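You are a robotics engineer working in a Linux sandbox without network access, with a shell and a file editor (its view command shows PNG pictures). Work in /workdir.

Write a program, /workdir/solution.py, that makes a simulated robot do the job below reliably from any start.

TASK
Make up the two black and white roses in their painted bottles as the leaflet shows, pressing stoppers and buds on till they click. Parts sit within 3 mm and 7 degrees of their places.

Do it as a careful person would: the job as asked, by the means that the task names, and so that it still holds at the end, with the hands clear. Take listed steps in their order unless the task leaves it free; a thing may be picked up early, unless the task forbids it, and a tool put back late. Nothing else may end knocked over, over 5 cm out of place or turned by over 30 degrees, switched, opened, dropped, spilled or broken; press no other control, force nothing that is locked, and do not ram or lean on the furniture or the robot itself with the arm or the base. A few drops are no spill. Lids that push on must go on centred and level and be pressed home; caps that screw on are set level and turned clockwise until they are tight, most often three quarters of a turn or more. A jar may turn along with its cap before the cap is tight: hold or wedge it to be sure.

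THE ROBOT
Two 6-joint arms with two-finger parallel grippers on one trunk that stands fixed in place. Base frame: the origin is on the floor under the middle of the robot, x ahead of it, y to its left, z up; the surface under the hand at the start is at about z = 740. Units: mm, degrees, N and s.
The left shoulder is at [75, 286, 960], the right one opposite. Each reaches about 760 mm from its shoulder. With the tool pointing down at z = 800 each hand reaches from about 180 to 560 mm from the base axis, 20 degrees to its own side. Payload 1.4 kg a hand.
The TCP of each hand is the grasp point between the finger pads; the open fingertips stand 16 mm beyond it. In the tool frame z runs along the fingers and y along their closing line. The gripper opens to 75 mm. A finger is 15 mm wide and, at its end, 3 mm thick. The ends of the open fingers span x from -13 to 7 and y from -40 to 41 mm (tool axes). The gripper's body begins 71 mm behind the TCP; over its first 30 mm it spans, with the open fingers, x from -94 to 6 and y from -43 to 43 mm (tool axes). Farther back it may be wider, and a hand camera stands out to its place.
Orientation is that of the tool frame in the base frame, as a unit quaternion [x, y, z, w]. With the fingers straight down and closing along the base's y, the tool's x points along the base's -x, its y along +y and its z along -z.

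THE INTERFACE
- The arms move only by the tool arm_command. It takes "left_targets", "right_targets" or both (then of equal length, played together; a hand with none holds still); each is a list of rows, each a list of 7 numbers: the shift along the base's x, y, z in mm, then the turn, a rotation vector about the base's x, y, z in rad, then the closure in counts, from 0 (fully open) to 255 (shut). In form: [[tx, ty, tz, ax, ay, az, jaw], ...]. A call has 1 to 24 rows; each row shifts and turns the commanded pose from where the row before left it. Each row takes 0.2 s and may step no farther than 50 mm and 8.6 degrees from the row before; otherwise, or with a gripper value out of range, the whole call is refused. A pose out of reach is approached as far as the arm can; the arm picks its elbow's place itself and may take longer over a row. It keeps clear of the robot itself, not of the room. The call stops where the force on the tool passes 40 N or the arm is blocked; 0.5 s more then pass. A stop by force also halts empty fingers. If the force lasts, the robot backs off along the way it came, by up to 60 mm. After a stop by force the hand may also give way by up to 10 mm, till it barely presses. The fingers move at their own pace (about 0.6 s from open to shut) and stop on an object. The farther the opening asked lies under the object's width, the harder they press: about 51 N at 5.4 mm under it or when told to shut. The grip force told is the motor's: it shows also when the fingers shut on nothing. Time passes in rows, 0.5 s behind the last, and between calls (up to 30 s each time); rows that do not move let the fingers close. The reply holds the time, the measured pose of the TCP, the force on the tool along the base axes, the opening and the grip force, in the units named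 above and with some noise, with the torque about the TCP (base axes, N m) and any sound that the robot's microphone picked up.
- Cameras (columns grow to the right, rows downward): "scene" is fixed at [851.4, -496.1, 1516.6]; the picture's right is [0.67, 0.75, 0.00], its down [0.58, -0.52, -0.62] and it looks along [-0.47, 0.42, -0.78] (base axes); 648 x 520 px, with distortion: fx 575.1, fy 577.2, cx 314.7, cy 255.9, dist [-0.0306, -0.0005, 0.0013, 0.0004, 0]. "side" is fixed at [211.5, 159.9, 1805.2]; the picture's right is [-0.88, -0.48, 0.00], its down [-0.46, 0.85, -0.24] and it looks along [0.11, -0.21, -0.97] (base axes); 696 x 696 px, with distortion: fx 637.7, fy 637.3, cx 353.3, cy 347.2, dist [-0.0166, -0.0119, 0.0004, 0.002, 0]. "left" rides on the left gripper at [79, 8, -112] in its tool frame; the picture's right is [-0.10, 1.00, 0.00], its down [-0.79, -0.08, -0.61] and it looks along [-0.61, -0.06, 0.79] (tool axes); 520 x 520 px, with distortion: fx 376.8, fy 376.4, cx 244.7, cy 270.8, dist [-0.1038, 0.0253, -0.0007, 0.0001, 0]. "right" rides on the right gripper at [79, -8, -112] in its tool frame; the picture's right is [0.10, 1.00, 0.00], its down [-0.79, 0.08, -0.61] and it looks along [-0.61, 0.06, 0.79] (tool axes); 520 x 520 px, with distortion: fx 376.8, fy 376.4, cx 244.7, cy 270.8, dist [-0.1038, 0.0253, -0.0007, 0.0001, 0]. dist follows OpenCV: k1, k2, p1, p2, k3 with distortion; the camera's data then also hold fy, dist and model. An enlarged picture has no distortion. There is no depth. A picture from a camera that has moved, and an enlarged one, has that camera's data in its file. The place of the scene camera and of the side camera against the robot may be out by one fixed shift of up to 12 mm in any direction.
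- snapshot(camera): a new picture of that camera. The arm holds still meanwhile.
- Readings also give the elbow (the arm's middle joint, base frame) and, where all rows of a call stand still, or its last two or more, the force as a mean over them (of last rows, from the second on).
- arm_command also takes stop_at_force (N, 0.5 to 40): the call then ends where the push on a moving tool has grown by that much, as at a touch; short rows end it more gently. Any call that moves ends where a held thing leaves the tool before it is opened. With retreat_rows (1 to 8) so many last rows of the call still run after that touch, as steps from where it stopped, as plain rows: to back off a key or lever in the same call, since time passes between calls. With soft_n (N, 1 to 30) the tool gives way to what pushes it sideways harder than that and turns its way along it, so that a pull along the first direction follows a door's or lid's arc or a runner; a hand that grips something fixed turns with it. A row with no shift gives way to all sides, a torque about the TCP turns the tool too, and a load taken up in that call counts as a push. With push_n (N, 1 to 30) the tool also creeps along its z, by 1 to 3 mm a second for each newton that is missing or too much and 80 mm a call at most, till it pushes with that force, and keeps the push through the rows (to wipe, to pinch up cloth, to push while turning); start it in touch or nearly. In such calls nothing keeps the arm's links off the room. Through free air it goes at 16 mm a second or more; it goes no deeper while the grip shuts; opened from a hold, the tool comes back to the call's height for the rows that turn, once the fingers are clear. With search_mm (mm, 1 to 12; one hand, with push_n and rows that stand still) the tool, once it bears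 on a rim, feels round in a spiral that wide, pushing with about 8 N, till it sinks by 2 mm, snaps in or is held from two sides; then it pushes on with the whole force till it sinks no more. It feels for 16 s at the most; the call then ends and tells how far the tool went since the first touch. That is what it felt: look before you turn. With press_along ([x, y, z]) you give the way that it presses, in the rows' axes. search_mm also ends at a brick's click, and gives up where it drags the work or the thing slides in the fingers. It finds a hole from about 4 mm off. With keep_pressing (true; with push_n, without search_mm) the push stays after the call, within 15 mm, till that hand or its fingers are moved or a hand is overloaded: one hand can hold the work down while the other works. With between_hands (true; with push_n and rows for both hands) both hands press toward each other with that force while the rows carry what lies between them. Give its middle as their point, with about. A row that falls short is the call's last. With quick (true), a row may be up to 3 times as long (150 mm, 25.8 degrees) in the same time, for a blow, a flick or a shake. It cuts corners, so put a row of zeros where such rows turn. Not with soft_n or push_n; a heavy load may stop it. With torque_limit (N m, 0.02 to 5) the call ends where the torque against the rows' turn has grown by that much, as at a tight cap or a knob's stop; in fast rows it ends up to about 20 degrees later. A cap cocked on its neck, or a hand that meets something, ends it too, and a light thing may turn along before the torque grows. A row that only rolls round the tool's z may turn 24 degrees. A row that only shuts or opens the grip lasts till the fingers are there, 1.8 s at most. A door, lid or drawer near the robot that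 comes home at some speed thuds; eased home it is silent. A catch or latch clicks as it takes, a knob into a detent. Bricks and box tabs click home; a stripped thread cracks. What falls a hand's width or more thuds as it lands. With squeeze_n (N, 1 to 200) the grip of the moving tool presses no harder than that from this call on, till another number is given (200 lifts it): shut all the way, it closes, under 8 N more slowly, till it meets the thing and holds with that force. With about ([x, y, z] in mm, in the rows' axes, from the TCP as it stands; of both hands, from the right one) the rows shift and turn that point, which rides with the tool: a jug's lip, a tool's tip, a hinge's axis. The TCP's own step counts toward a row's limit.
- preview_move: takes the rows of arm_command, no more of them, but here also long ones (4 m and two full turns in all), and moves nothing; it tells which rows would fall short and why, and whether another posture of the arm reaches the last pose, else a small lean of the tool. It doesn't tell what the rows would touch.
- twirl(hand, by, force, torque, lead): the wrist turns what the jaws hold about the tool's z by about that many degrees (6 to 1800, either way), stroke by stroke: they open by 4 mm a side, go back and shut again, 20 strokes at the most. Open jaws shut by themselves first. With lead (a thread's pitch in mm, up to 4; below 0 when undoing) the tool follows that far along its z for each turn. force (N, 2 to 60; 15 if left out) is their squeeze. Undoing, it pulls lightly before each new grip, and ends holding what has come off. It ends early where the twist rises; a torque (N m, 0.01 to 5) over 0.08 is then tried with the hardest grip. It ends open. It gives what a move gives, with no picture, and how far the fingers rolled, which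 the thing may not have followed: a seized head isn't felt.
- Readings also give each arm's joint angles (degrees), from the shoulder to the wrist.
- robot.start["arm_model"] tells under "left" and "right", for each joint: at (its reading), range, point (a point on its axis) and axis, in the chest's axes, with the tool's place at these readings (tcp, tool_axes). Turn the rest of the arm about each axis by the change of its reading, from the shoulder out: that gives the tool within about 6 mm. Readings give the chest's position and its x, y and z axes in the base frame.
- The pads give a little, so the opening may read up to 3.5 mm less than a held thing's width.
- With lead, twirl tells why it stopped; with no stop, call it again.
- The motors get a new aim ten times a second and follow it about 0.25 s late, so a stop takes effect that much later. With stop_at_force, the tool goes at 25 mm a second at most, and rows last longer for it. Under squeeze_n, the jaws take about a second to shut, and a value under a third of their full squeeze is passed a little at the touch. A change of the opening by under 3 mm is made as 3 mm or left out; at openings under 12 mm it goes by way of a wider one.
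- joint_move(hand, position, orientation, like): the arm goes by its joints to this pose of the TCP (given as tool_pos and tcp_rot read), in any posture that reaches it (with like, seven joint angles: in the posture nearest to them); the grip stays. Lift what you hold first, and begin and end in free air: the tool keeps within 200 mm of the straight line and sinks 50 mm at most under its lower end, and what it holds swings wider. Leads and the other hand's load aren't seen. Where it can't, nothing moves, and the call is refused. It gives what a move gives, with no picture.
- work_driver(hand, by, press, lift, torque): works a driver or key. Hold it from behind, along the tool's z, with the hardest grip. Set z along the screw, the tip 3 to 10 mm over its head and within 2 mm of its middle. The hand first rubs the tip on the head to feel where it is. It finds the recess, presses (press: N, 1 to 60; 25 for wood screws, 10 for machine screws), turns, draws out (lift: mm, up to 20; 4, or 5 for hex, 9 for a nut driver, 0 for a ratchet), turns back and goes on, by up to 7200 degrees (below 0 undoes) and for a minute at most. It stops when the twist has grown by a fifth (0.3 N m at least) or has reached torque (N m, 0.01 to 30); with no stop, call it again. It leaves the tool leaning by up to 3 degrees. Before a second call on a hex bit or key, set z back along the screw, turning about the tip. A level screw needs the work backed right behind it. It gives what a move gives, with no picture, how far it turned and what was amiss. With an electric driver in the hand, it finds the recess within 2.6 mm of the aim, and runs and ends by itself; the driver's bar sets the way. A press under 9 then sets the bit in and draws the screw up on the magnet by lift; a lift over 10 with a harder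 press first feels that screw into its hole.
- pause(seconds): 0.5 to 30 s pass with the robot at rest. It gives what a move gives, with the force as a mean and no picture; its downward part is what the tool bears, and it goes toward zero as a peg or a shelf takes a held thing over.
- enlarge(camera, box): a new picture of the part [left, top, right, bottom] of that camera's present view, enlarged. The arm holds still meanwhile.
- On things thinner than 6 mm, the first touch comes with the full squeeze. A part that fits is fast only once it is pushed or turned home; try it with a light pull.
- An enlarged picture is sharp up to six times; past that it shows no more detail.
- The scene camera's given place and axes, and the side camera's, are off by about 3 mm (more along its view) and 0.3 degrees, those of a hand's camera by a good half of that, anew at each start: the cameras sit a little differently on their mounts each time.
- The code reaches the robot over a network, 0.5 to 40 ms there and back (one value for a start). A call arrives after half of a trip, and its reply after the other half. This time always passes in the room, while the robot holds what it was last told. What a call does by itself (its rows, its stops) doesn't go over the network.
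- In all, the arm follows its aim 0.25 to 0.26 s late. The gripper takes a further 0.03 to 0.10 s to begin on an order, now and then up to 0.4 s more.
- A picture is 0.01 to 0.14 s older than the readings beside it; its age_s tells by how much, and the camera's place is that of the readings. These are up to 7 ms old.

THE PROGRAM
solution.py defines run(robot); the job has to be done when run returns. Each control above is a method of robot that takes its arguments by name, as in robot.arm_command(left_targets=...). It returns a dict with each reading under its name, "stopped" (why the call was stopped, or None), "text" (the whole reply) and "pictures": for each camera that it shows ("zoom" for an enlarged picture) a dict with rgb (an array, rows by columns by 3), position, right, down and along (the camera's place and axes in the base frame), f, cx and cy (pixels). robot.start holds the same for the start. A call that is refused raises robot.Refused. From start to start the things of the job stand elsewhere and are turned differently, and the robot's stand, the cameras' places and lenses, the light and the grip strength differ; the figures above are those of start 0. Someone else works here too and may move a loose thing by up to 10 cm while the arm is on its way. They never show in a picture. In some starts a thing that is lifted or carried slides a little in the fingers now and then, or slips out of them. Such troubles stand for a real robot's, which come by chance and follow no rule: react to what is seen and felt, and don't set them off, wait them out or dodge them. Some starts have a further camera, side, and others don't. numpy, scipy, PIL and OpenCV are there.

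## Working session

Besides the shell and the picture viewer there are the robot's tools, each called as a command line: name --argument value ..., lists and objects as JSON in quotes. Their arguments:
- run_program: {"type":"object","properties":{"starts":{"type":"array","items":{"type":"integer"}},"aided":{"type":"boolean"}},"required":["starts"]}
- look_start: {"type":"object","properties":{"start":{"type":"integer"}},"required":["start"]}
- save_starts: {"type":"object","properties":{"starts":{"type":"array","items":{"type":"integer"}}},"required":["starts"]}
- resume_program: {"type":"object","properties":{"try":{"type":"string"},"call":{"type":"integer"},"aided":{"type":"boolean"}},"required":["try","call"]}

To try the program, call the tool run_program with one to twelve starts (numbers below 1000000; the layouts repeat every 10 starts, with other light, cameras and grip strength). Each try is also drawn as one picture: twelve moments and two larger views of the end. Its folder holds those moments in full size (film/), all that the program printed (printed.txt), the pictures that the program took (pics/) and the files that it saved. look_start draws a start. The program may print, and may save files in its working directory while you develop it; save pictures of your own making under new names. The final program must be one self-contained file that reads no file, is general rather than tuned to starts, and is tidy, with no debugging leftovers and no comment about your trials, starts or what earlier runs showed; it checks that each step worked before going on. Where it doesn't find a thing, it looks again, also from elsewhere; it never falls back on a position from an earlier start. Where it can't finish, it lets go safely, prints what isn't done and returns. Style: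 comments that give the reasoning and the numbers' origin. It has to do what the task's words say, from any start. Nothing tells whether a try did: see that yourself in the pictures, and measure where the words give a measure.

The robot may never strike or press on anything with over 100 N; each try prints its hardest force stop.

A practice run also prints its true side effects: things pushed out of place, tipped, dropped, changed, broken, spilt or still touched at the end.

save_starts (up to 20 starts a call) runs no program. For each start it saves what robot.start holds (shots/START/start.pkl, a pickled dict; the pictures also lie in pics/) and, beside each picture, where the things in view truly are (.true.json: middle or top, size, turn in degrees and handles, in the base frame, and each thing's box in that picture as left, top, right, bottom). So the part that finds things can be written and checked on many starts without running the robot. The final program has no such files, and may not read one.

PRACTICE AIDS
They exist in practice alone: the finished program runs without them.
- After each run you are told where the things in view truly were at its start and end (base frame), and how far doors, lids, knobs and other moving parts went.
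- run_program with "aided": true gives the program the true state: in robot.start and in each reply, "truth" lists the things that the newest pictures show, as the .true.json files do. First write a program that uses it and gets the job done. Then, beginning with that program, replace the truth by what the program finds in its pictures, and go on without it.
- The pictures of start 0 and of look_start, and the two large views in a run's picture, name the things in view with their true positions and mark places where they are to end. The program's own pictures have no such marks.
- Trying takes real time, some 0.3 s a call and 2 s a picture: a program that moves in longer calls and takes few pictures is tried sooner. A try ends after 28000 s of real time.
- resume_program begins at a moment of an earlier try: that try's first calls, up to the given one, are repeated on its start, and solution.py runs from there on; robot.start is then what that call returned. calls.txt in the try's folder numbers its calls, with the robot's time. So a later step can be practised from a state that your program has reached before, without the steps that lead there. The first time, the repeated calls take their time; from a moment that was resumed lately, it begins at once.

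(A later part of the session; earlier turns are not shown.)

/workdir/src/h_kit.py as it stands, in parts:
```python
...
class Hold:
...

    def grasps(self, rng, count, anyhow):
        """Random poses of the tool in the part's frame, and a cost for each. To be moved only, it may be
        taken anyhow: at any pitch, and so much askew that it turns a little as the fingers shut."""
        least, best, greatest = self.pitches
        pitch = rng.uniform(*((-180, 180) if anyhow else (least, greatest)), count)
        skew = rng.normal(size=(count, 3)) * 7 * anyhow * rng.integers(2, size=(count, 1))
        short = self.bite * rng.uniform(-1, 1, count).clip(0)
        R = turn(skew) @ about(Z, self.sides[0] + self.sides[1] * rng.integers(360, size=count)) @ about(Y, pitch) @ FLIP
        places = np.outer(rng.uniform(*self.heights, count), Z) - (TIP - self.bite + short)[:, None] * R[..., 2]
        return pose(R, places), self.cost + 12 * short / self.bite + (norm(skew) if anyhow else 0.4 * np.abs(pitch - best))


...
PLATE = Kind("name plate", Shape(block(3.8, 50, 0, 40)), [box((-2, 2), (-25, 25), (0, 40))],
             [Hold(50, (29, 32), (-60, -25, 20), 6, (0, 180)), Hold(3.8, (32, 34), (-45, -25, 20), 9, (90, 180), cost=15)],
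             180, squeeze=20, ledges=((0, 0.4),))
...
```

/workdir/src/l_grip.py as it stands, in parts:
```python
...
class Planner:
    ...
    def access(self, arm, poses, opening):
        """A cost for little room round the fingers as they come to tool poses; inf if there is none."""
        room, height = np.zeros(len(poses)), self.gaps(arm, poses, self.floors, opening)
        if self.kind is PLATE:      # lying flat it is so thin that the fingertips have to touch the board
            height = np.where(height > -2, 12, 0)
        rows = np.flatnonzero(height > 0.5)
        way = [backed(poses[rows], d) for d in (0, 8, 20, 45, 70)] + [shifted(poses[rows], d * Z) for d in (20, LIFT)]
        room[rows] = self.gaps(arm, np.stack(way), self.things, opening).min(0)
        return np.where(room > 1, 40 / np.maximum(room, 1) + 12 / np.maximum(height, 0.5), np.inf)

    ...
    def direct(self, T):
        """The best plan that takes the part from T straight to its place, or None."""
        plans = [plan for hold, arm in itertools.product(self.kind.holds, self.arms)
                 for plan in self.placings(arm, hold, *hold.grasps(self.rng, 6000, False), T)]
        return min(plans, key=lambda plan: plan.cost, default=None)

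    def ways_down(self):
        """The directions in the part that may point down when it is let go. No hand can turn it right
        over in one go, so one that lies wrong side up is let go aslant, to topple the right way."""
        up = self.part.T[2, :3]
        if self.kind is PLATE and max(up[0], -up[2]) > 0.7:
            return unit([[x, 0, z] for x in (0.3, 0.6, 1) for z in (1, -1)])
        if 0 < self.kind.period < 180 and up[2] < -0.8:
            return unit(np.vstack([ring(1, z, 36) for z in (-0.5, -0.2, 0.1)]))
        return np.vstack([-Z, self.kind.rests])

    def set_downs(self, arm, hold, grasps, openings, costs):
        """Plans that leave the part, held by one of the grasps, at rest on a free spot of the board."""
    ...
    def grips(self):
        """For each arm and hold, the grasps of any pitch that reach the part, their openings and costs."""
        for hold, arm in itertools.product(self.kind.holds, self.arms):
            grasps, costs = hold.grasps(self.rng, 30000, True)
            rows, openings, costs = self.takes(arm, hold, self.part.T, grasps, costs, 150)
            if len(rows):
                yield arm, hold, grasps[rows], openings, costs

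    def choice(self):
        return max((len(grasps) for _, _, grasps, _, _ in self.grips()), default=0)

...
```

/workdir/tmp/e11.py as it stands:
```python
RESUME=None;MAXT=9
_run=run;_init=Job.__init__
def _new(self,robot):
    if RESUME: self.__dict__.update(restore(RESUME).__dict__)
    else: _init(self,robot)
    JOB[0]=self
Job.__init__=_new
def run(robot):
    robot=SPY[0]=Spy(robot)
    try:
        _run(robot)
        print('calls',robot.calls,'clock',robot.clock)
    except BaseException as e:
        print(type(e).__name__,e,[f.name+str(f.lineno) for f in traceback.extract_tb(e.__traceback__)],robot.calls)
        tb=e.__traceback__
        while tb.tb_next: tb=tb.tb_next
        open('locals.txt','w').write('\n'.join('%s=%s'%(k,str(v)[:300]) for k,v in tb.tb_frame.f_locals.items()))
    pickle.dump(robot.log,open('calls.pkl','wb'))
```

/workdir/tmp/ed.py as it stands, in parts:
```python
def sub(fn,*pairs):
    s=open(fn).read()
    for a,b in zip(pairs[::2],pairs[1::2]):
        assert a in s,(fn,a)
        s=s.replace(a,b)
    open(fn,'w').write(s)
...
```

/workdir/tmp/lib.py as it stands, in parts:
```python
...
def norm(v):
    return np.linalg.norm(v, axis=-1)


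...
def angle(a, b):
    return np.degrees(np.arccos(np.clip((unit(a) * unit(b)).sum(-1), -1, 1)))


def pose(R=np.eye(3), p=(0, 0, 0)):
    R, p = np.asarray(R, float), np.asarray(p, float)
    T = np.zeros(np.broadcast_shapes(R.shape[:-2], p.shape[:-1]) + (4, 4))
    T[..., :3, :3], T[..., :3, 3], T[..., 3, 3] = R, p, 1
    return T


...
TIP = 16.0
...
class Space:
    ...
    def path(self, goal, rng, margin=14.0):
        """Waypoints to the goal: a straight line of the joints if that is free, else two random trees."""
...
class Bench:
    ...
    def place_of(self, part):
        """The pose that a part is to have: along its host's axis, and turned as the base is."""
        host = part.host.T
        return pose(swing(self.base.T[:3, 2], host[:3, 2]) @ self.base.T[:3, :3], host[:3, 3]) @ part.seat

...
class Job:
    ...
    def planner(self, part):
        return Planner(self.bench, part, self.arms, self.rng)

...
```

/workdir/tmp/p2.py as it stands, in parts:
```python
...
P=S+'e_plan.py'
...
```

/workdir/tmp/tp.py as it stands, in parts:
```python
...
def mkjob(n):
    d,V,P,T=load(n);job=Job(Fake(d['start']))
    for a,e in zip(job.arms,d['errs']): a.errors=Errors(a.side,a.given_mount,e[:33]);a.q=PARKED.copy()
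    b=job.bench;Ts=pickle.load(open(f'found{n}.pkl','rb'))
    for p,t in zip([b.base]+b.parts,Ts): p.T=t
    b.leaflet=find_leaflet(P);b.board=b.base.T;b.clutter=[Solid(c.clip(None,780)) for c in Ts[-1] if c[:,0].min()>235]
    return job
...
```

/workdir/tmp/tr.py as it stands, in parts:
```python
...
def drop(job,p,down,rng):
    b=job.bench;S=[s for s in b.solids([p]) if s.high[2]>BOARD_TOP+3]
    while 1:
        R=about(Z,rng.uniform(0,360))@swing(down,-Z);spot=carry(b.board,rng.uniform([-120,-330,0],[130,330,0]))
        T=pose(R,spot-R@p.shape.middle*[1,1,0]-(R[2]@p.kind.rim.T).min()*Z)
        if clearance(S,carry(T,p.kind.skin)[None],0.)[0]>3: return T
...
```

```bash
cd /workdir && cp src/h_kit.py src/l_grip.py tmp/ && python3 - <<'E'
import sys;sys.path.insert(0,'tmp')
from ed import *
sub('src/h_kit.py','''        places = np.outer(rng.uniform(*self.heights, count), Z) - (TIP - self.bite + short)[:, None] * R[..., 2]
        return pose(R, places), self.cost + 12 * short / self.bite + (norm(skew) if anyhow else 0.4 * np.abs(pitch - best))
''','''        aside = rng.choice([-4, 4], count) * cornered
        places = np.outer(rng.uniform(*self.heights, count), Z) - (TIP - self.bite + short)[:, None] * R[..., 2] - aside[:, None] * R[..., 0]
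        return pose(R, places), self.cost + 12 * short / self.bite + (norm(skew) if anyhow else 0.4 * np.abs(pitch - best))
''','def grasps(self, rng, count, anyhow):','def grasps(self, rng, count, anyhow, cornered):',
'''        short = self.bite * rng.uniform(-1, 1, count).clip(0)
''','''        short = self.bite - rng.uniform(1, 2.5, count) if cornered else self.bite * rng.uniform(-1, 1, count).clip(0)
''')
sub('src/l_grip.py','6000, False), T)','6000, False, self.low(T)), T)','30000, True)','30000, True, self.low(self.part.T))',
'if self.kind is PLATE:      # lying','if self.low(self.part.T):      # lying',
'''    def ways_down''','''    def low(self, T):
        return T[2,2] < 0.5 if self.kind is PLATE else 0 < self.kind.period < 180 and T[2, 2] < -0.8

    def ways_down''')
E
./build.sh tmp/spy.py tmp/e11.py; cd tmp; cat > t2.py <<'E'
from tr import *
job=mkjob(30);b=job.bench;rng=np.random.default_rng(1)
for i,down in ((0,X),(0,X),(0,-X),(9,Z),(11,Z),(13,Z),(15,Z)):
    p=b.parts[i];T0=p.T;p.T=drop(job,p,down,rng);P=job.planner(p);t=time.time()
    for k in b.parts[:i]: k.T=b.place_of(k);k.done=True
    for g in P.grips():
        pit=np.degrees(np.arctan2(g[2][:,2,0],-g[2][:,2,2]))%360;sd=P.set_downs(*g)
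        print(p,g[0].name,len(pit),np.percentile(pit,[0,10,50,90,100]).round(),len(sd),sorted({int(angle(s.goal[:3,2],Z)) for s in sd}))
    print('direct',P.direct(p.T));p.T=T0
E
python3 t2.py
```

```text
direct None
black name plate left 475 [ 82.  87. 100. 266. 272.] 12 [89]
black name plate right 36 [232. 232. 233. 234. 234.] 12 [89]
direct None
black name plate left 363 [ 78.  85.  92. 237. 250.] 0 []
black name plate right 2 [53. 53. 53. 53. 53.] 0 []
direct None
green calyx left 200 [141. 155. 167. 176. 195.] 0 []
direct None
white large cup left 5 [131. 131. 132. 135. 136.] 12 [95]
white large cup right 378 [154. 164. 179. 195. 201.] 0 []
direct None
black medium cup left 35 [149. 157. 165. 206. 208.] 9 [95]
black medium cup right 418 [131. 141. 182. 199. 208.] 3 [95]
direct None
white small cup left 437 [148. 159. 175. 188. 200.] 0 []
direct None
```

```bash
cd /workdir; wc -l src/*.py; cat build.sh; diff tmp/h_kit.py src/h_kit.py; diff tmp/l_grip.py src/l_grip.py
```

```text
   204 src/a_geom.py
   110 src/b_arm.py
   264 src/c_move.py
   113 src/d_solid.py
   107 src/e_plan.py
   143 src/f_calib.py
   211 src/g_fit.py
   171 src/h_kit.py
    50 src/i_survey.py
    76 src/j_bench.py
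   236 src/k_find.py
    37 src/kin0.py
   200 src/l_grip.py
   542 src/m_work.py
  2464 total
#!/bin/bash
# usage: build.sh [experiment file]  -> solution.py ; always also writes tmp/lib.py for offline work
cd /workdir
cat src/[a-p]_*.py > tmp/lib.py
if [ -n "$1" ]; then cat tmp/lib.py "$@" > solution.py; else cp tmp/lib.py solution.py; fi
python3 -m py_compile solution.py
61c61
<     def grasps(self, rng, count, anyhow):
---
>     def grasps(self, rng, count, anyhow, cornered):
67c67
<         short = self.bite * rng.uniform(-1, 1, count).clip(0)
---
>         short = self.bite - rng.uniform(1, 2.5, count) if cornered else self.bite * rng.uniform(-1, 1, count).clip(0)
69c69,70
<         places = np.outer(rng.uniform(*self.heights, count), Z) - (TIP - self.bite + short)[:, None] * R[..., 2]
---
>         aside = rng.choice([-4, 4], count) * cornered
>         places = np.outer(rng.uniform(*self.heights, count), Z) - (TIP - self.bite + short)[:, None] * R[..., 2] - aside[:, None] * R[..., 0]
59c59
<         if self.kind is PLATE:      # lying flat it is so thin that the fingertips have to touch the board
---
>         if self.low(self.part.T):      # lying flat it is so thin that the fingertips have to touch the board
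109c109
<                  for plan in self.placings(arm, hold, *hold.grasps(self.rng, 6000, False), T)]
---
>                  for plan in self.placings(arm, hold, *hold.grasps(self.rng, 6000, False, self.low(T)), T)]
111a112,114
>     def low(self, T):
>         return T[2,2] < 0.5 if self.kind is PLATE else 0 < self.kind.period < 180 and T[2, 2] < -0.8
> 
168c171
<             grasps, costs = hold.grasps(self.rng, 30000, True)
---
>             grasps, costs = hold.grasps(self.rng, 30000, True, self.low(self.part.T))
```

```bash
cd /workdir; cat src/l_grip.py
```

```text
# --------------------------------------------------------------------------------------
# Choosing a grip. Thousands of random ones are sifted by reach and by clearance.
# --------------------------------------------------------------------------------------

HOVER = 14.0        # mm over its hole or the stem's tip at which a part is first looked at
LET_GO = 6.0        # mm by which the fingers open to let go
LIFT = 45.0         # mm by which a part is raised from the bench before it is carried


def backed(T, distance):
    """Tool poses drawn back along the fingers."""
    return shifted(T, -distance * T[..., :3, 2])


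class Plan:
    """How one arm takes a part and where it lets go of it.

    grasp: the tool in the part's frame.  opening: of the fingers as they come.  goal: the part's
    pose at the end.  drop: how far above its place it must be let go for the fingers to stay
    clear; None if it is only set aside, to be gripped anew.
    """

    def __init__(self, cost, arm, hold, grasp, opening, goal, drop=None):
        self.cost, self.arm, self.hold, self.grasp = cost, arm, hold, grasp
        self.opening, self.goal, self.drop = opening, goal, drop


class Planner:
    """Plans for one part on the bench as it stands."""

    def __init__(self, bench, part, arms, rng):
        self.bench, self.arms, self.part, self.kind, self.rng = bench, arms, part, part.kind, rng
        self.solids = bench.solids([part])
        self.floors = [solid for solid in self.solids if solid.high[2] < BOARD_TOP + 3]
        self.things = [solid for solid in self.solids if solid not in self.floors]

    @cached_property
    def later(self):
        """The planner for the time when the part's turn has come."""
        return Planner(*self.bench.when_due(self.part), self.arms, self.rng)

    @staticmethod
    def strain(arm, poses):
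        """A cost for little room at the joints' ends, which corrections need; inf out of reach."""
        q = arm.errors.joints(poses)
        room = np.minimum(q - np.maximum(arm.limits[:, 0], [-180, -180, 45, -180, 0, -180]), arm.limits[:, 1] - q).min(-1)
        return np.where(Space(arm, []).within_limits(q), np.maximum(18 - room, 0), np.inf)

    @staticmethod
    def gaps(arm, poses, solids, opening):
        q = arm.errors.joints(poses)
        return Space(arm, solids, gap=opening).gaps(q.reshape(-1, 6), 12.0).reshape(q.shape[:-1])

    def access(self, arm, poses, opening):
        """A cost for little room round the fingers as they come to tool poses; inf if there is none."""
        room, height = np.zeros(len(poses)), self.gaps(arm, poses, self.floors, opening)
        if self.low(self.part.T):      # lying flat it is so thin that the fingertips have to touch the board
            height = np.where(height > -2, 12, 0)
        rows = np.flatnonzero(height > 0.5)
        way = [backed(poses[rows], d) for d in (0, 8, 20, 45, 70)] + [shifted(poses[rows], d * Z) for d in (20, LIFT)]
        room[rows] = self.gaps(arm, np.stack(way), self.things, opening).min(0)
        return np.where(room > 1, 40 / np.maximum(room, 1) + 12 / np.maximum(height, 0.5), np.inf)

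    def takes(self, arm, hold, T, grasps, costs, enough):
        """The rows of the grasps that work on the part at T, with their openings and costs."""
        picks = T @ grasps
        costs = costs + 0.7 * self.strain(arm, picks) + 0.1 * angle(picks[:, :3, 2], -Z)
        order = np.argsort(costs)[:np.isfinite(costs).sum()]
        beside = [hull for n, hull in enumerate(self.kind.hulls) if n != hold.hull]
        found = np.zeros((0, 3))
        # In a tight spot the fingers open less, and may brush a leaf of the part itself.
        for spare, tested, room in ((16, 4 * enough, 1), (16, 12 * enough, 1), (7, 40 * enough, -2)):
            rows, opening = np.setdiff1d(order[:tested], found[:, 0]), min(hold.width + spare, OPEN)
            for hulls, gap, need in ((beside, hold.width, room), (beside, opening, room), ([self.kind.hulls[hold.hull]], opening, 2)):
                hand = hand_spheres(gap, arm.side)
                rows = rows[clearance(hulls, carry(grasps[rows], hand[:, :3]), hand[:, 3]) > need]
            totals = costs[rows] + self.access(arm, picks[rows], opening) + 16 - spare
            found = np.vstack([found, np.c_[rows, np.full(len(rows), opening), totals][np.isfinite(totals)]])
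            if len(found) >= enough:
                break
        return found[:, 0].astype(int), found[:, 1], found[:, 2]

    def placings(self, arm, hold, grasps, costs, T=None):
        """Plans that bring the part to its place: from the pose T, or as it is held if there is none."""
        travel = self.bench.travel(self.part)
        step = {PLATE: 0, SPRIG: 180}.get(self.kind, 1)         # between the turns that it may have
        goals = self.bench.place_of(self.part) @ pose(about(Z, step * self.rng.integers(360, size=len(grasps))))
        places = goals @ grasps
        costs = costs + 1.5 * self.strain(arm, np.stack([places, shifted(places, (travel + HOVER) * Z)])).sum(0)
        if T is None:
            rows = np.argsort(costs)[:min(np.isfinite(costs).sum(), 150)]
            openings, costs, need = 0 * rows, costs[rows], -0.5
        else:
            (rows, openings, costs), need = self.takes(arm, hold, T, grasps, costs, 40), 1
        heights, opening = np.r_[0.5:14:2, np.linspace(15, travel + HOVER, 2 + int(travel / 12))], hold.width + LET_GO
        clear = self.gaps(arm, shifted(places[rows], heights[:, None, None] * Z), self.solids, opening) > need
        drops = heights[np.argmax(np.logical_and.accumulate(clear[::-1])[::-1], 0)]
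        leaving = np.stack([backed(shifted(places[rows], drops[:, None] * Z), d) for d in (8, 20, 45)])
        good = clear[-1] & (drops < min(travel - 6, 13 - need)) & (self.gaps(arm, leaving, self.solids, opening).min(0) > need - 0.5)
        good &= (drops < 1) | (self.kind not in PRESSED)
        return [Plan(costs[i] + 1.2 * drops[i], arm, hold, grasps[rows[i]], openings[i], goals[rows[i]], drops[i])
                for i in np.flatnonzero(good)]

    def direct(self, T):
        """The best plan that takes the part from T straight to its place, or None."""
        plans = [plan for hold, arm in itertools.product(self.kind.holds, self.arms)
                 for plan in self.placings(arm, hold, *hold.grasps(self.rng, 6000, False, self.low(T)), T)]
        return min(plans, key=lambda plan: plan.cost, default=None)

    def low(self, T):
        return T[2,2] < 0.5 if self.kind is PLATE else 0 < self.kind.period < 180 and T[2, 2] < -0.8

    def ways_down(self):
        """The directions in the part that may point down when it is let go. No hand can turn it right
        over in one go, so one that lies wrong side up is let go aslant, to topple the right way."""
        up = self.part.T[2, :3]
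        if self.kind is PLATE and max(up[0], -up[2]) > 0.7:
            return unit([[x, 0, z] for x in (0.3, 0.6, 1) for z in (1, -1)])
        if 0 < self.kind.period < 180 and up[2] < -0.8:
            return unit(np.vstack([ring(1, z, 36) for z in (-0.5, -0.2, 0.1)]))
        return np.vstack([-Z, self.kind.rests])

    def set_downs(self, arm, hold, grasps, openings, costs):
        """Plans that leave the part, held by one of the grasps, at rest on a free spot of the board."""
        rng, count = self.rng, 12000
        rests = self.ways_down()
        # The fingers have to come from above, and lie about level with each other.
        odds = (grasps[:, :3, 2] @ rests.T > 0.35) * np.exp(-(grasps[:, :3, 1] @ rests.T / 0.2) ** 2) + 1e-9
        odds[:, 0] *= 5
        which, rest = np.unravel_index(rng.choice(odds.size, count, p=odds.ravel() / odds.sum()), odds.shape)
        downs = rests[rest]
        R = about(Z, rng.uniform(0, 360, count)) @ swing(downs, -Z)
        spots = rng.uniform([-95, 150, 0.8], [110, 320, 0.8], (count, 3))        # beside the roses, on the board
        spots[::2, 1] *= -1
        spots = carry(self.bench.board, spots)
        spots -= R @ self.kind.shape.middle * [1, 1, 0] + np.outer((R[:, 2] @ self.kind.rim.T).min(1), Z)
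        goals = pose(R, spots)
        puts = goals @ grasps[which]
        costs = costs[which] + 0.7 * self.strain(arm, puts) + 0.1 * angle(puts[:, :3, 2], -Z)
        # The more room it has there, the more ways there are to grip it.
        rows = np.flatnonzero(np.isfinite(costs))
        room = clearance([solid for solid in self.things if solid.high[2] > BOARD_TOP], carry(goals[rows], self.kind.skin), 0.0)
        costs[rows] += np.where(room > 8, 30 - room, np.inf)
        plans = []
        for upright in (True, False):
            own = np.where((R[:, 2, 2] > 0.99) == upright, costs + rng.uniform(0, 15, count), np.inf)
            rows = np.argsort(own)[:min(np.isfinite(own).sum(), 200)]
            totals = costs[rows] + self.access(arm, puts[rows], hold.width + LET_GO)
            plans += [Plan(total, arm, hold, grasps[which[row]], openings[which[row]], goals[row])
                      for row, total in zip(rows, totals) if total < np.inf][:12]
        return plans

    def best_set_down(self, plans):
        """The plan after which the part is easiest to put in its place, or else nearest upright."""
        plans.sort(key=lambda plan: plan.cost + 0.2 * angle(plan.goal[:3, 2], Z))
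        scored = []
        for plan in plans[:24]:
            after = self.later.direct(plan.goal)
            scored.append((plan.cost + (after.cost if after else 200 + angle(plan.goal[:3, 2], Z)), plan))
            if sum(score < 200 for score, _ in scored) >= 3:
                break
        if not scored:
            raise Trouble("no grip reaches the %s" % self.part)
        return min(scored, key=lambda entry: entry[0])[1]

    def grips(self):
        """For each arm and hold, the grasps of any pitch that reach the part, their openings and costs."""
        for hold, arm in itertools.product(self.kind.holds, self.arms):
            grasps, costs = hold.grasps(self.rng, 30000, True, self.low(self.part.T))
            rows, openings, costs = self.takes(arm, hold, self.part.T, grasps, costs, 150)
            if len(rows):
                yield arm, hold, grasps[rows], openings, costs

    def choice(self):
        return max((len(grasps) for _, _, grasps, _, _ in self.grips()), default=0)

    def will_be_shut_in(self):
        """Whether the roses will bar nearly all grasps by the time that the part's turn has come."""
        if norm(self.part.middle - self.bench.base.middle) > 230:
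            return False
        later = self.later.choice()
        return later < 25 and self.choice() > 3 * later + 10

    def plan(self):
        part, due = self.part, self.bench.is_due(self.part)
        if self.kind is SLEEVE:
            # Its ends are alike: whichever suits better is the top.
            ends = [(self.later.direct(T), T) for T in (part.T, part.T @ SLEEVE.end_over_end)]
            part.T = min(ends, key=lambda end: end[0].cost if end[0] else 999 - end[1][2, 2])[1]
        return due and self.direct(part.T) or self.best_set_down([plan for grips in self.grips() for plan in self.set_downs(*grips)])

    def onward(self, arm, hold, to_place):
        """A plan for the part as the arm now holds it."""
        grasps = np.tile(inv(self.part.grip), (400, 1, 1))
        plans = self.placings(arm, hold, grasps, np.zeros(400)) if to_place and self.bench.is_due(self.part) else []
        if plans:
            return min(plans, key=lambda plan: plan.cost)
        return self.best_set_down(self.set_downs(arm, hold, grasps[:1], [0], np.zeros(1)))
```

```bash
cd /workdir; cp src/h_kit.py tmp/h_kit_hack.py; cp src/l_grip.py tmp/l_grip_hack.py; cp tmp/h_kit.py src/h_kit.py; cp tmp/l_grip.py src/l_grip.py; cat src/m_work.py | sed -n 1,290p
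```

```text
# --------------------------------------------------------------------------------------
# The work: looking, taking a part, putting it in its place and checking it there.
# --------------------------------------------------------------------------------------

POISE = 2.5         # mm over its hole or the stem's tip at which a part is finally lined up
PRESS_FIT = 6.0     # mm over its place at which a stopper or a bud is still loose


class Job:
    def __init__(self, robot):
        self.robot = robot
        self.arms = [Arm(robot, "left"), Arm(robot, "right")]
        for arm, other in (self.arms, self.arms[::-1]):
            arm.other = other
        self.bench = Bench()
        self.rng = np.random.default_rng(0)
        self.plan = None
        self.stale = False          # whether the base may have been moved since it was last found

    # ---- moving about ----

    def space(self, arm, others_way=()):
        other, solids = arm.other, self.bench.solids() + [LOW_GROUND]
        if other.held:
            solids += [hull.at(other.tool @ other.held.grip) for hull in other.held.kind.hulls]
        load = carry(arm.held.grip, arm.held.kind.skin) if arm.held else None
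        return Space(arm, solids, other, load=load, others_way=others_way)

    def move(self, arm, q, rest=4):
        arm.trim()
        if arm.calls > 40:
            arm.take_up()
        for margin in (14, 25, 25):
            if arm.go(self.space(arm).path(q, self.rng, margin), rest):
                return
        raise Trouble("the %s arm is stopped on its way" % arm.name)

    def park(self, arm):
        if not arm.parked:
            try:
                self.move(arm, PARKED, 0)
            except Trouble:
                if arm.other.held:
                    raise
                # The other arm may be what shuts it in.
                self.move(arm.other, PARKED, 0)
                self.move(arm, PARKED, 0)

    def back_off(self, arm):
        """Draw an empty hand back, or raise a full one, till it is in free air."""
        across, _, along = arm.tool[:3, :3].T
        ways = [Z] if arm.held else unit([-along, across - along, -across - along, across, -across, Z])
        poses = shifted(arm.tool, np.arange(0, 130, 8)[:, None, None] * ways)
        gaps = self.space(arm).gaps(arm.errors.joints(poses).reshape(-1, 6)).reshape(poses.shape[:2])
        if arm.held:
            gaps[0] = min(gaps[0], gaps[gaps > -50].min(initial=0))      # its load may be in a hole or on the stem
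        free = np.logical_and.accumulate(gaps > np.minimum(gaps[0], 3) - 1)
        best = np.unravel_index(np.argmax(np.where(free, np.minimum(gaps, 12), -99)), gaps.shape)
        if best[0]:
            arm.glide(poses[best])

    # ---- looking ----

    def look(self, arm, point=None, width=None):
        view = arm.look(point, width)
        view.screens += arm.other.solids()
        return view

    def watch(self, arm, targets, rate, others_way=()):
        """Take a hand to where its camera sees the targets: for each of some things, points in it.
        rate gives a cost to each direction from which it might look."""
        middle, other = np.vstack(list(targets.values())).mean(0), arm.other
        arm.trim()
        q, cameras = arm.vantages(np.tile(middle, (8000, 1)), (180, 380), self.rng)
        space = self.space(arm, others_way)
        valid = space.within_limits(q)
        q, eyes = q[valid], cameras[valid, :3, 3]
        costs = rate(unit(eyes - middle)) + 0.07 * norm(eyes - middle) + 0.04 * np.abs(q - arm.q).max(1)
        order = np.argsort(costs)[:1200]
        order = order[space.gaps(q[order]) > 16][:80]
        screens = {*self.bench.screens(), *targets, self.bench.leaflet, *other.solids()}
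        centres, radii = Space(other, []).spheres(other.q)
        for i in order:
            for thing, points in targets.items():
                costs[i] += 60 * np.any([screen.hides(eyes[i], points) for screen in screens - {thing}], 0).mean()
            offsets = centres[radii > 13] - eyes[i]
            in_line = norm(np.cross(offsets, unit(middle - eyes[i]))) < radii[radii > 13]
            costs[i] += 80 * (in_line & (norm(offsets) < norm(middle - eyes[i]))).any()
        for i in sorted(order, key=costs.__getitem__)[:4]:
            try:
                return self.move(arm, q[i])
            except Trouble:
                continue
        raise Trouble("the %s hand finds no place to look from" % arm.name)

    def first_look(self):
        """Survey the bench, calibrate both arms on it and find everything."""
        bench = self.bench
        for arm in self.arms:
            arm.take_up()
        # The base is rich in features that both hands can see, and it is where exactness counts.
        views = survey(self.arms, UNSEEN, 19, bench.base.last_seen, self.rng)
        points = adjust(self.arms, views, feature_tracks(views))
        balance_colours(self.arms, views)
        for view in views:
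            view.doubt = 0.4
        find_base(bench.base, views)
        bench.board, bench.leaflet = bench.base.T, find_leaflet(points)
        find_parts(bench, views, bench.parts)
        note("survey", views=views, points=points)

    def search(self, part):
        """Survey the bench anew, from other places, for a part that is not where it was. True if found."""
        bench = self.bench
        for arm in self.arms:
            arm.trim()
        views = survey(self.arms, bench.solids() + UNSEEN[:1], 15, part.last_seen, self.rng)
        before, self.stale = bench.base.T, False
        find_base(bench.base, views)
        for other in bench.parts:
            if other.done:
                other.T = bench.base.T @ inv(before) @ other.T
        find_parts(bench, views, [other for other in bench.parts if not other.done])
        note("survey", views=views, missing=str([str(p) for p in bench.parts if p.T is None]))
        return part.T is not None

    def lost(self, part):
        part.last_seen, part.T = part.middle, None
        return Trouble("the %s is not where it should be" % part)

    def inspect(self, part):
        """Look at a loose part closely, from several sides."""
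        arm = self.arms[int(part.middle[1] < 0)]
        self.park(arm.other)
        ways = [[-0.6, 1, 1.3], [-0.6, -1, 1.3]]
        if part.kind is BUD:
            # Only its ends, a hole and a spiral, tell clearly which way it lies.
            ways = [Z, part.T[:3, 2] + 0.6 * Z, 0.6 * Z - part.T[:3, 2]]
        views = []
        for way in ways:
            self.watch(arm, {part: carry(part.T, part.kind.skin[:8])}, lambda sights: 0.8 * angle(sights, way))
            views.append(self.look(arm, part.middle, 2 * part.shape.radius + 30))
        ends = [np.eye(4), BUD.end_over_end] if part.kind is BUD else [np.eye(4)]
        tries = [Part(part.kind, part.colour, part.T @ end) for end in ends]
        for guess in tries:
            fit_part(guess, views, self.bench.screens([part]), 2.5)
        best = max(tries, key=lambda guess: guess.support)
        note("inspect", best, *views, support=[guess.support for guess in tries], moved=best.middle - part.middle, tilt=angle(best.T[:3, 2], Z))
        if best.support < FOUND:
            raise self.lost(part)
        part.T = best.T
        if part.kind is PLATE:
            poses = [best.T @ end @ pose(about(Z, half)) for end in (np.eye(4), PLATE.end_over_end) for half in (0, 180)]
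            note("name", scores=[lettering(T, views) for T in poses])
            part.T = max(poses, key=lambda T: lettering(T, views))

    # ---- taking ----

    def approach(self, arm, part, grasp, opening):
        """Bring the fingers to a pose on the part, looking once more on the way."""
        self.park(arm.other)
        arm.set_gap(opening, 0)
        ways = arm.errors.joints(backed(part.T @ grasp, np.arange(45, 140, 10)[:, None]))
        self.move(arm, ways[np.argmax(np.minimum(self.space(arm).gaps(ways), 10))])
        before = part.T
        view = self.look(arm, part.middle, 2 * part.shape.radius + 25)
        fit([part], [view], [loose([2, 2, 0.7], 2, 4)], self.bench.screens([part]), reach=5)
        note("approach", part, view, support=part.support, seen=part.seen, moved=step_to(before, part.T))
        if part.support < 0.8 * FOUND and part.seen[0] > 0.15:
            part.T = before
            raise self.lost(part)
        arm.glide(backed(part.T @ grasp, 2), 2)
        arm.settle(part.T @ grasp, 10 * Z, 1.0, tries=10)
        note("at grasp", miss=step_to(arm.tool, part.T @ grasp))

    def take(self, part, plan):
        arm, width = plan.arm, plan.hold.width
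        self.approach(arm, part, plan.grasp, plan.opening)
        arm.set_gap(0, 8, squeeze_n=part.kind.squeeze)
        note("shut", gap=arm.gap, grip=arm.grip)
        if not 0.75 * width - 1.5 < arm.gap < width + 3:
            arm.set_gap(plan.opening)
            raise Trouble("the fingers did not close on the %s" % part)
        arm.held, arm.held_gap, part.grip = part, arm.gap, inv(arm.tool) @ part.T
        # The fingers centre the part and square it to their pads.
        spot, axis = carry(part.grip, np.mean(plan.hold.heights) * Z), part.grip[:3, 2]
        part.grip = pose(swing(axis, axis * [1, 0, 1]), spot * [1, 0, 1]) @ shifted(part.grip, -spot)
        # One that did not sit right in its place has to come all the way out of it.
        inside = self.bench.is_due(part) and norm(step_to(self.mouth_pose(part), part.T)[:2]) < 8
        arm.glide(shifted(arm.tool, (HOVER + self.depth(arm, part) if inside else LIFT) * Z))

    @staticmethod
    def grip_spread(arm):
        """Between flat pads a part can slide, and swing about the closing line, more than anything else."""
        axes = block_diag(*[arm.tool[:3, :3]] * 2)
        return axes @ np.diag(np.array([2.5, 1, 2.5, 2, 6, 2]) ** 2) @ axes.T

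    def check_grip(self, arm):
        """See how the part lies in the fingers. False if it cannot be made out."""
        part, tool = arm.held, arm.tool
        part.T = tool @ part.grip
        view = self.look(arm, part.middle, 2 * part.shape.radius + 30)
        view.doubt = 0.3
        tries = []
        slides = np.arange(0, max(0.6 * part.kind.length, 20), 8)
        for slide, swung in [*itertools.product(slides, [0]), *itertools.product((0, 8), (20, -20, 40, -40))]:
            slid = pose(about(Y, swung), (TIP - 5) * Z - slide * tool[2, :3]) @ pose(p=(5 - TIP) * Z)
            tries.append(Body(part.shape, tool @ slid @ part.grip, part.tint))
            fit(tries[-1:], [view], [self.grip_spread(arm)], reach=6)
            if tries[0].support > 0.5:
                break
        best = max(tries, key=lambda body: body.support + 0.08 * (body is tries[0]))
        moved = step_to(part.grip, inv(tool) @ best.T)
        if best.support > 0.8 * FOUND:
            part.T, part.grip = best.T, inv(tool) @ best.T
        note("grip", part, view, support=[tries[0].support, best.support], seen=best.seen, moved=moved, gap=arm.gap)
        return best.support > 0.8 * FOUND

    def let_go(self, arm, at):
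        """Leave the part at that pose. The fingers open as far as gives them most room on both sides."""
        part, arm.held, least = arm.held, None, min(self.plan.hold.width + LET_GO, OPEN)
        arm.relax()
        things = [solid for solid in self.bench.solids() if solid.high[2] > BOARD_TOP + 3]
        for _ in range(3):
            arm.set_gap(least)
            if arm.gap > least - 2.5:
                break
            # They have met the petals round them from within, so they have to let go higher up.
            arm.set_gap(arm.held_gap)
            arm.settle(shifted(arm.tool, 3.5 * Z), 10 * Z, 1.0, tries=6)
        part.T, part.grip = at, None
        way = backed(arm.tool, np.array([0, 8, 20, 40])[:, None])
        wider = itertools.takewhile(lambda gap: gap <= OPEN and Planner.gaps(arm, way[:1], things, gap)[0] > 2,
                                    least + np.array([4, 9, 15]))
        best = max([least, *wider], key=lambda gap: Planner.gaps(arm, way, things + part.solids(), gap).min())
        if best > least:
            arm.set_gap(best)
        arm.glide(way[-1])
        self.back_off(arm)

    def set_aside(self, arm, plan, height=0.0):
        part = arm.held
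        goal = shifted(plan.goal @ inv(part.grip), height * Z)
        self.park(arm.other)
        self.move(arm, arm.errors.joints(shifted(goal, LIFT * Z)), 0)
        arm.glide(shifted(goal, 1 * Z), 2)
        arm.settle(goal, part.grip[:3, 3], (3, 3, 1), tries=6)
        self.let_go(arm, plan.goal)

    # ---- putting in place ----

    def mouth_pose(self, part):
        """The pose nearest to its present one in which the part's foot is just at its hole's mouth."""
        place = self.bench.place_of(part)
        R = swing(part.T[:3, 2], place[:3, 2]) @ part.T[:3, :3]
        if part.kind.period == 180:
            R = place[:3, :3] @ about(Z, 0 if R[:, 0] @ place[:3, 0] > 0 else 180)
        return pose(R, carry(place, self.bench.travel(part) * Z))

    def seated_pose(self, part):
        return shifted(self.mouth_pose(part), -self.bench.travel(part) * part.host.T[:3, 2])

    def compare(self, part, views, spread, scales):
        """Fit a part and its host to the same views, allowing more and more error till their edges are met.

        The first view is the working hand's and the last the onlooker's. The host stays where it is
        known to be, so whatever it seems to have moved is an error of the arms. Returns the part's
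        pose, corrections for the two arms, and which views show the part and which the host.
        """
        host = part.host
        # The stem ends up hidden in the petals, but the last part on it tells where it is.
        things = [part, host] + [top for top in self.bench.parts if top.done and top.host is host and host.kind is STEM][-1:]
        own = loose(2, 0.3, 0.6) if host.kind is BASE else loose(2.5, 0.6, 0.01)
        tied = len(things) - 1
        fits = []
        for scale in scales:
            bodies = [Body(thing.shape, thing.T, thing.tint) for thing in things]
            for view in views:
                view.doubt = 0.15 if view is views[0] else 3 * scale
            hosts = np.kron(np.ones((tied, tied)), scale ** 2 * own) + np.kron(np.diag(range(tied)), loose(0.5, 1, 4))
            slips = fit(bodies, views, [scale ** 2 * spread, hosts], self.bench.screens(things), reach=3 + 5 * scale, starts=14)
            supports, seen = np.array([(body.supports, body.seen) for body in bodies]).transpose(1, 0, 2)
            fits.append(((supports * np.minimum(seen, 0.2)).sum() * 0.9 ** len(fits), bodies, slips, supports, seen))
            if not ((supports < FOUND) & (seen > 0.1)).any():
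                break
        _, bodies, slips, supports, seen = max(fits, key=lambda entry: entry[0])
        back = host.T @ inv(bodies[1].T)
        shown = (supports > FOUND) & (seen > 0.04)
```

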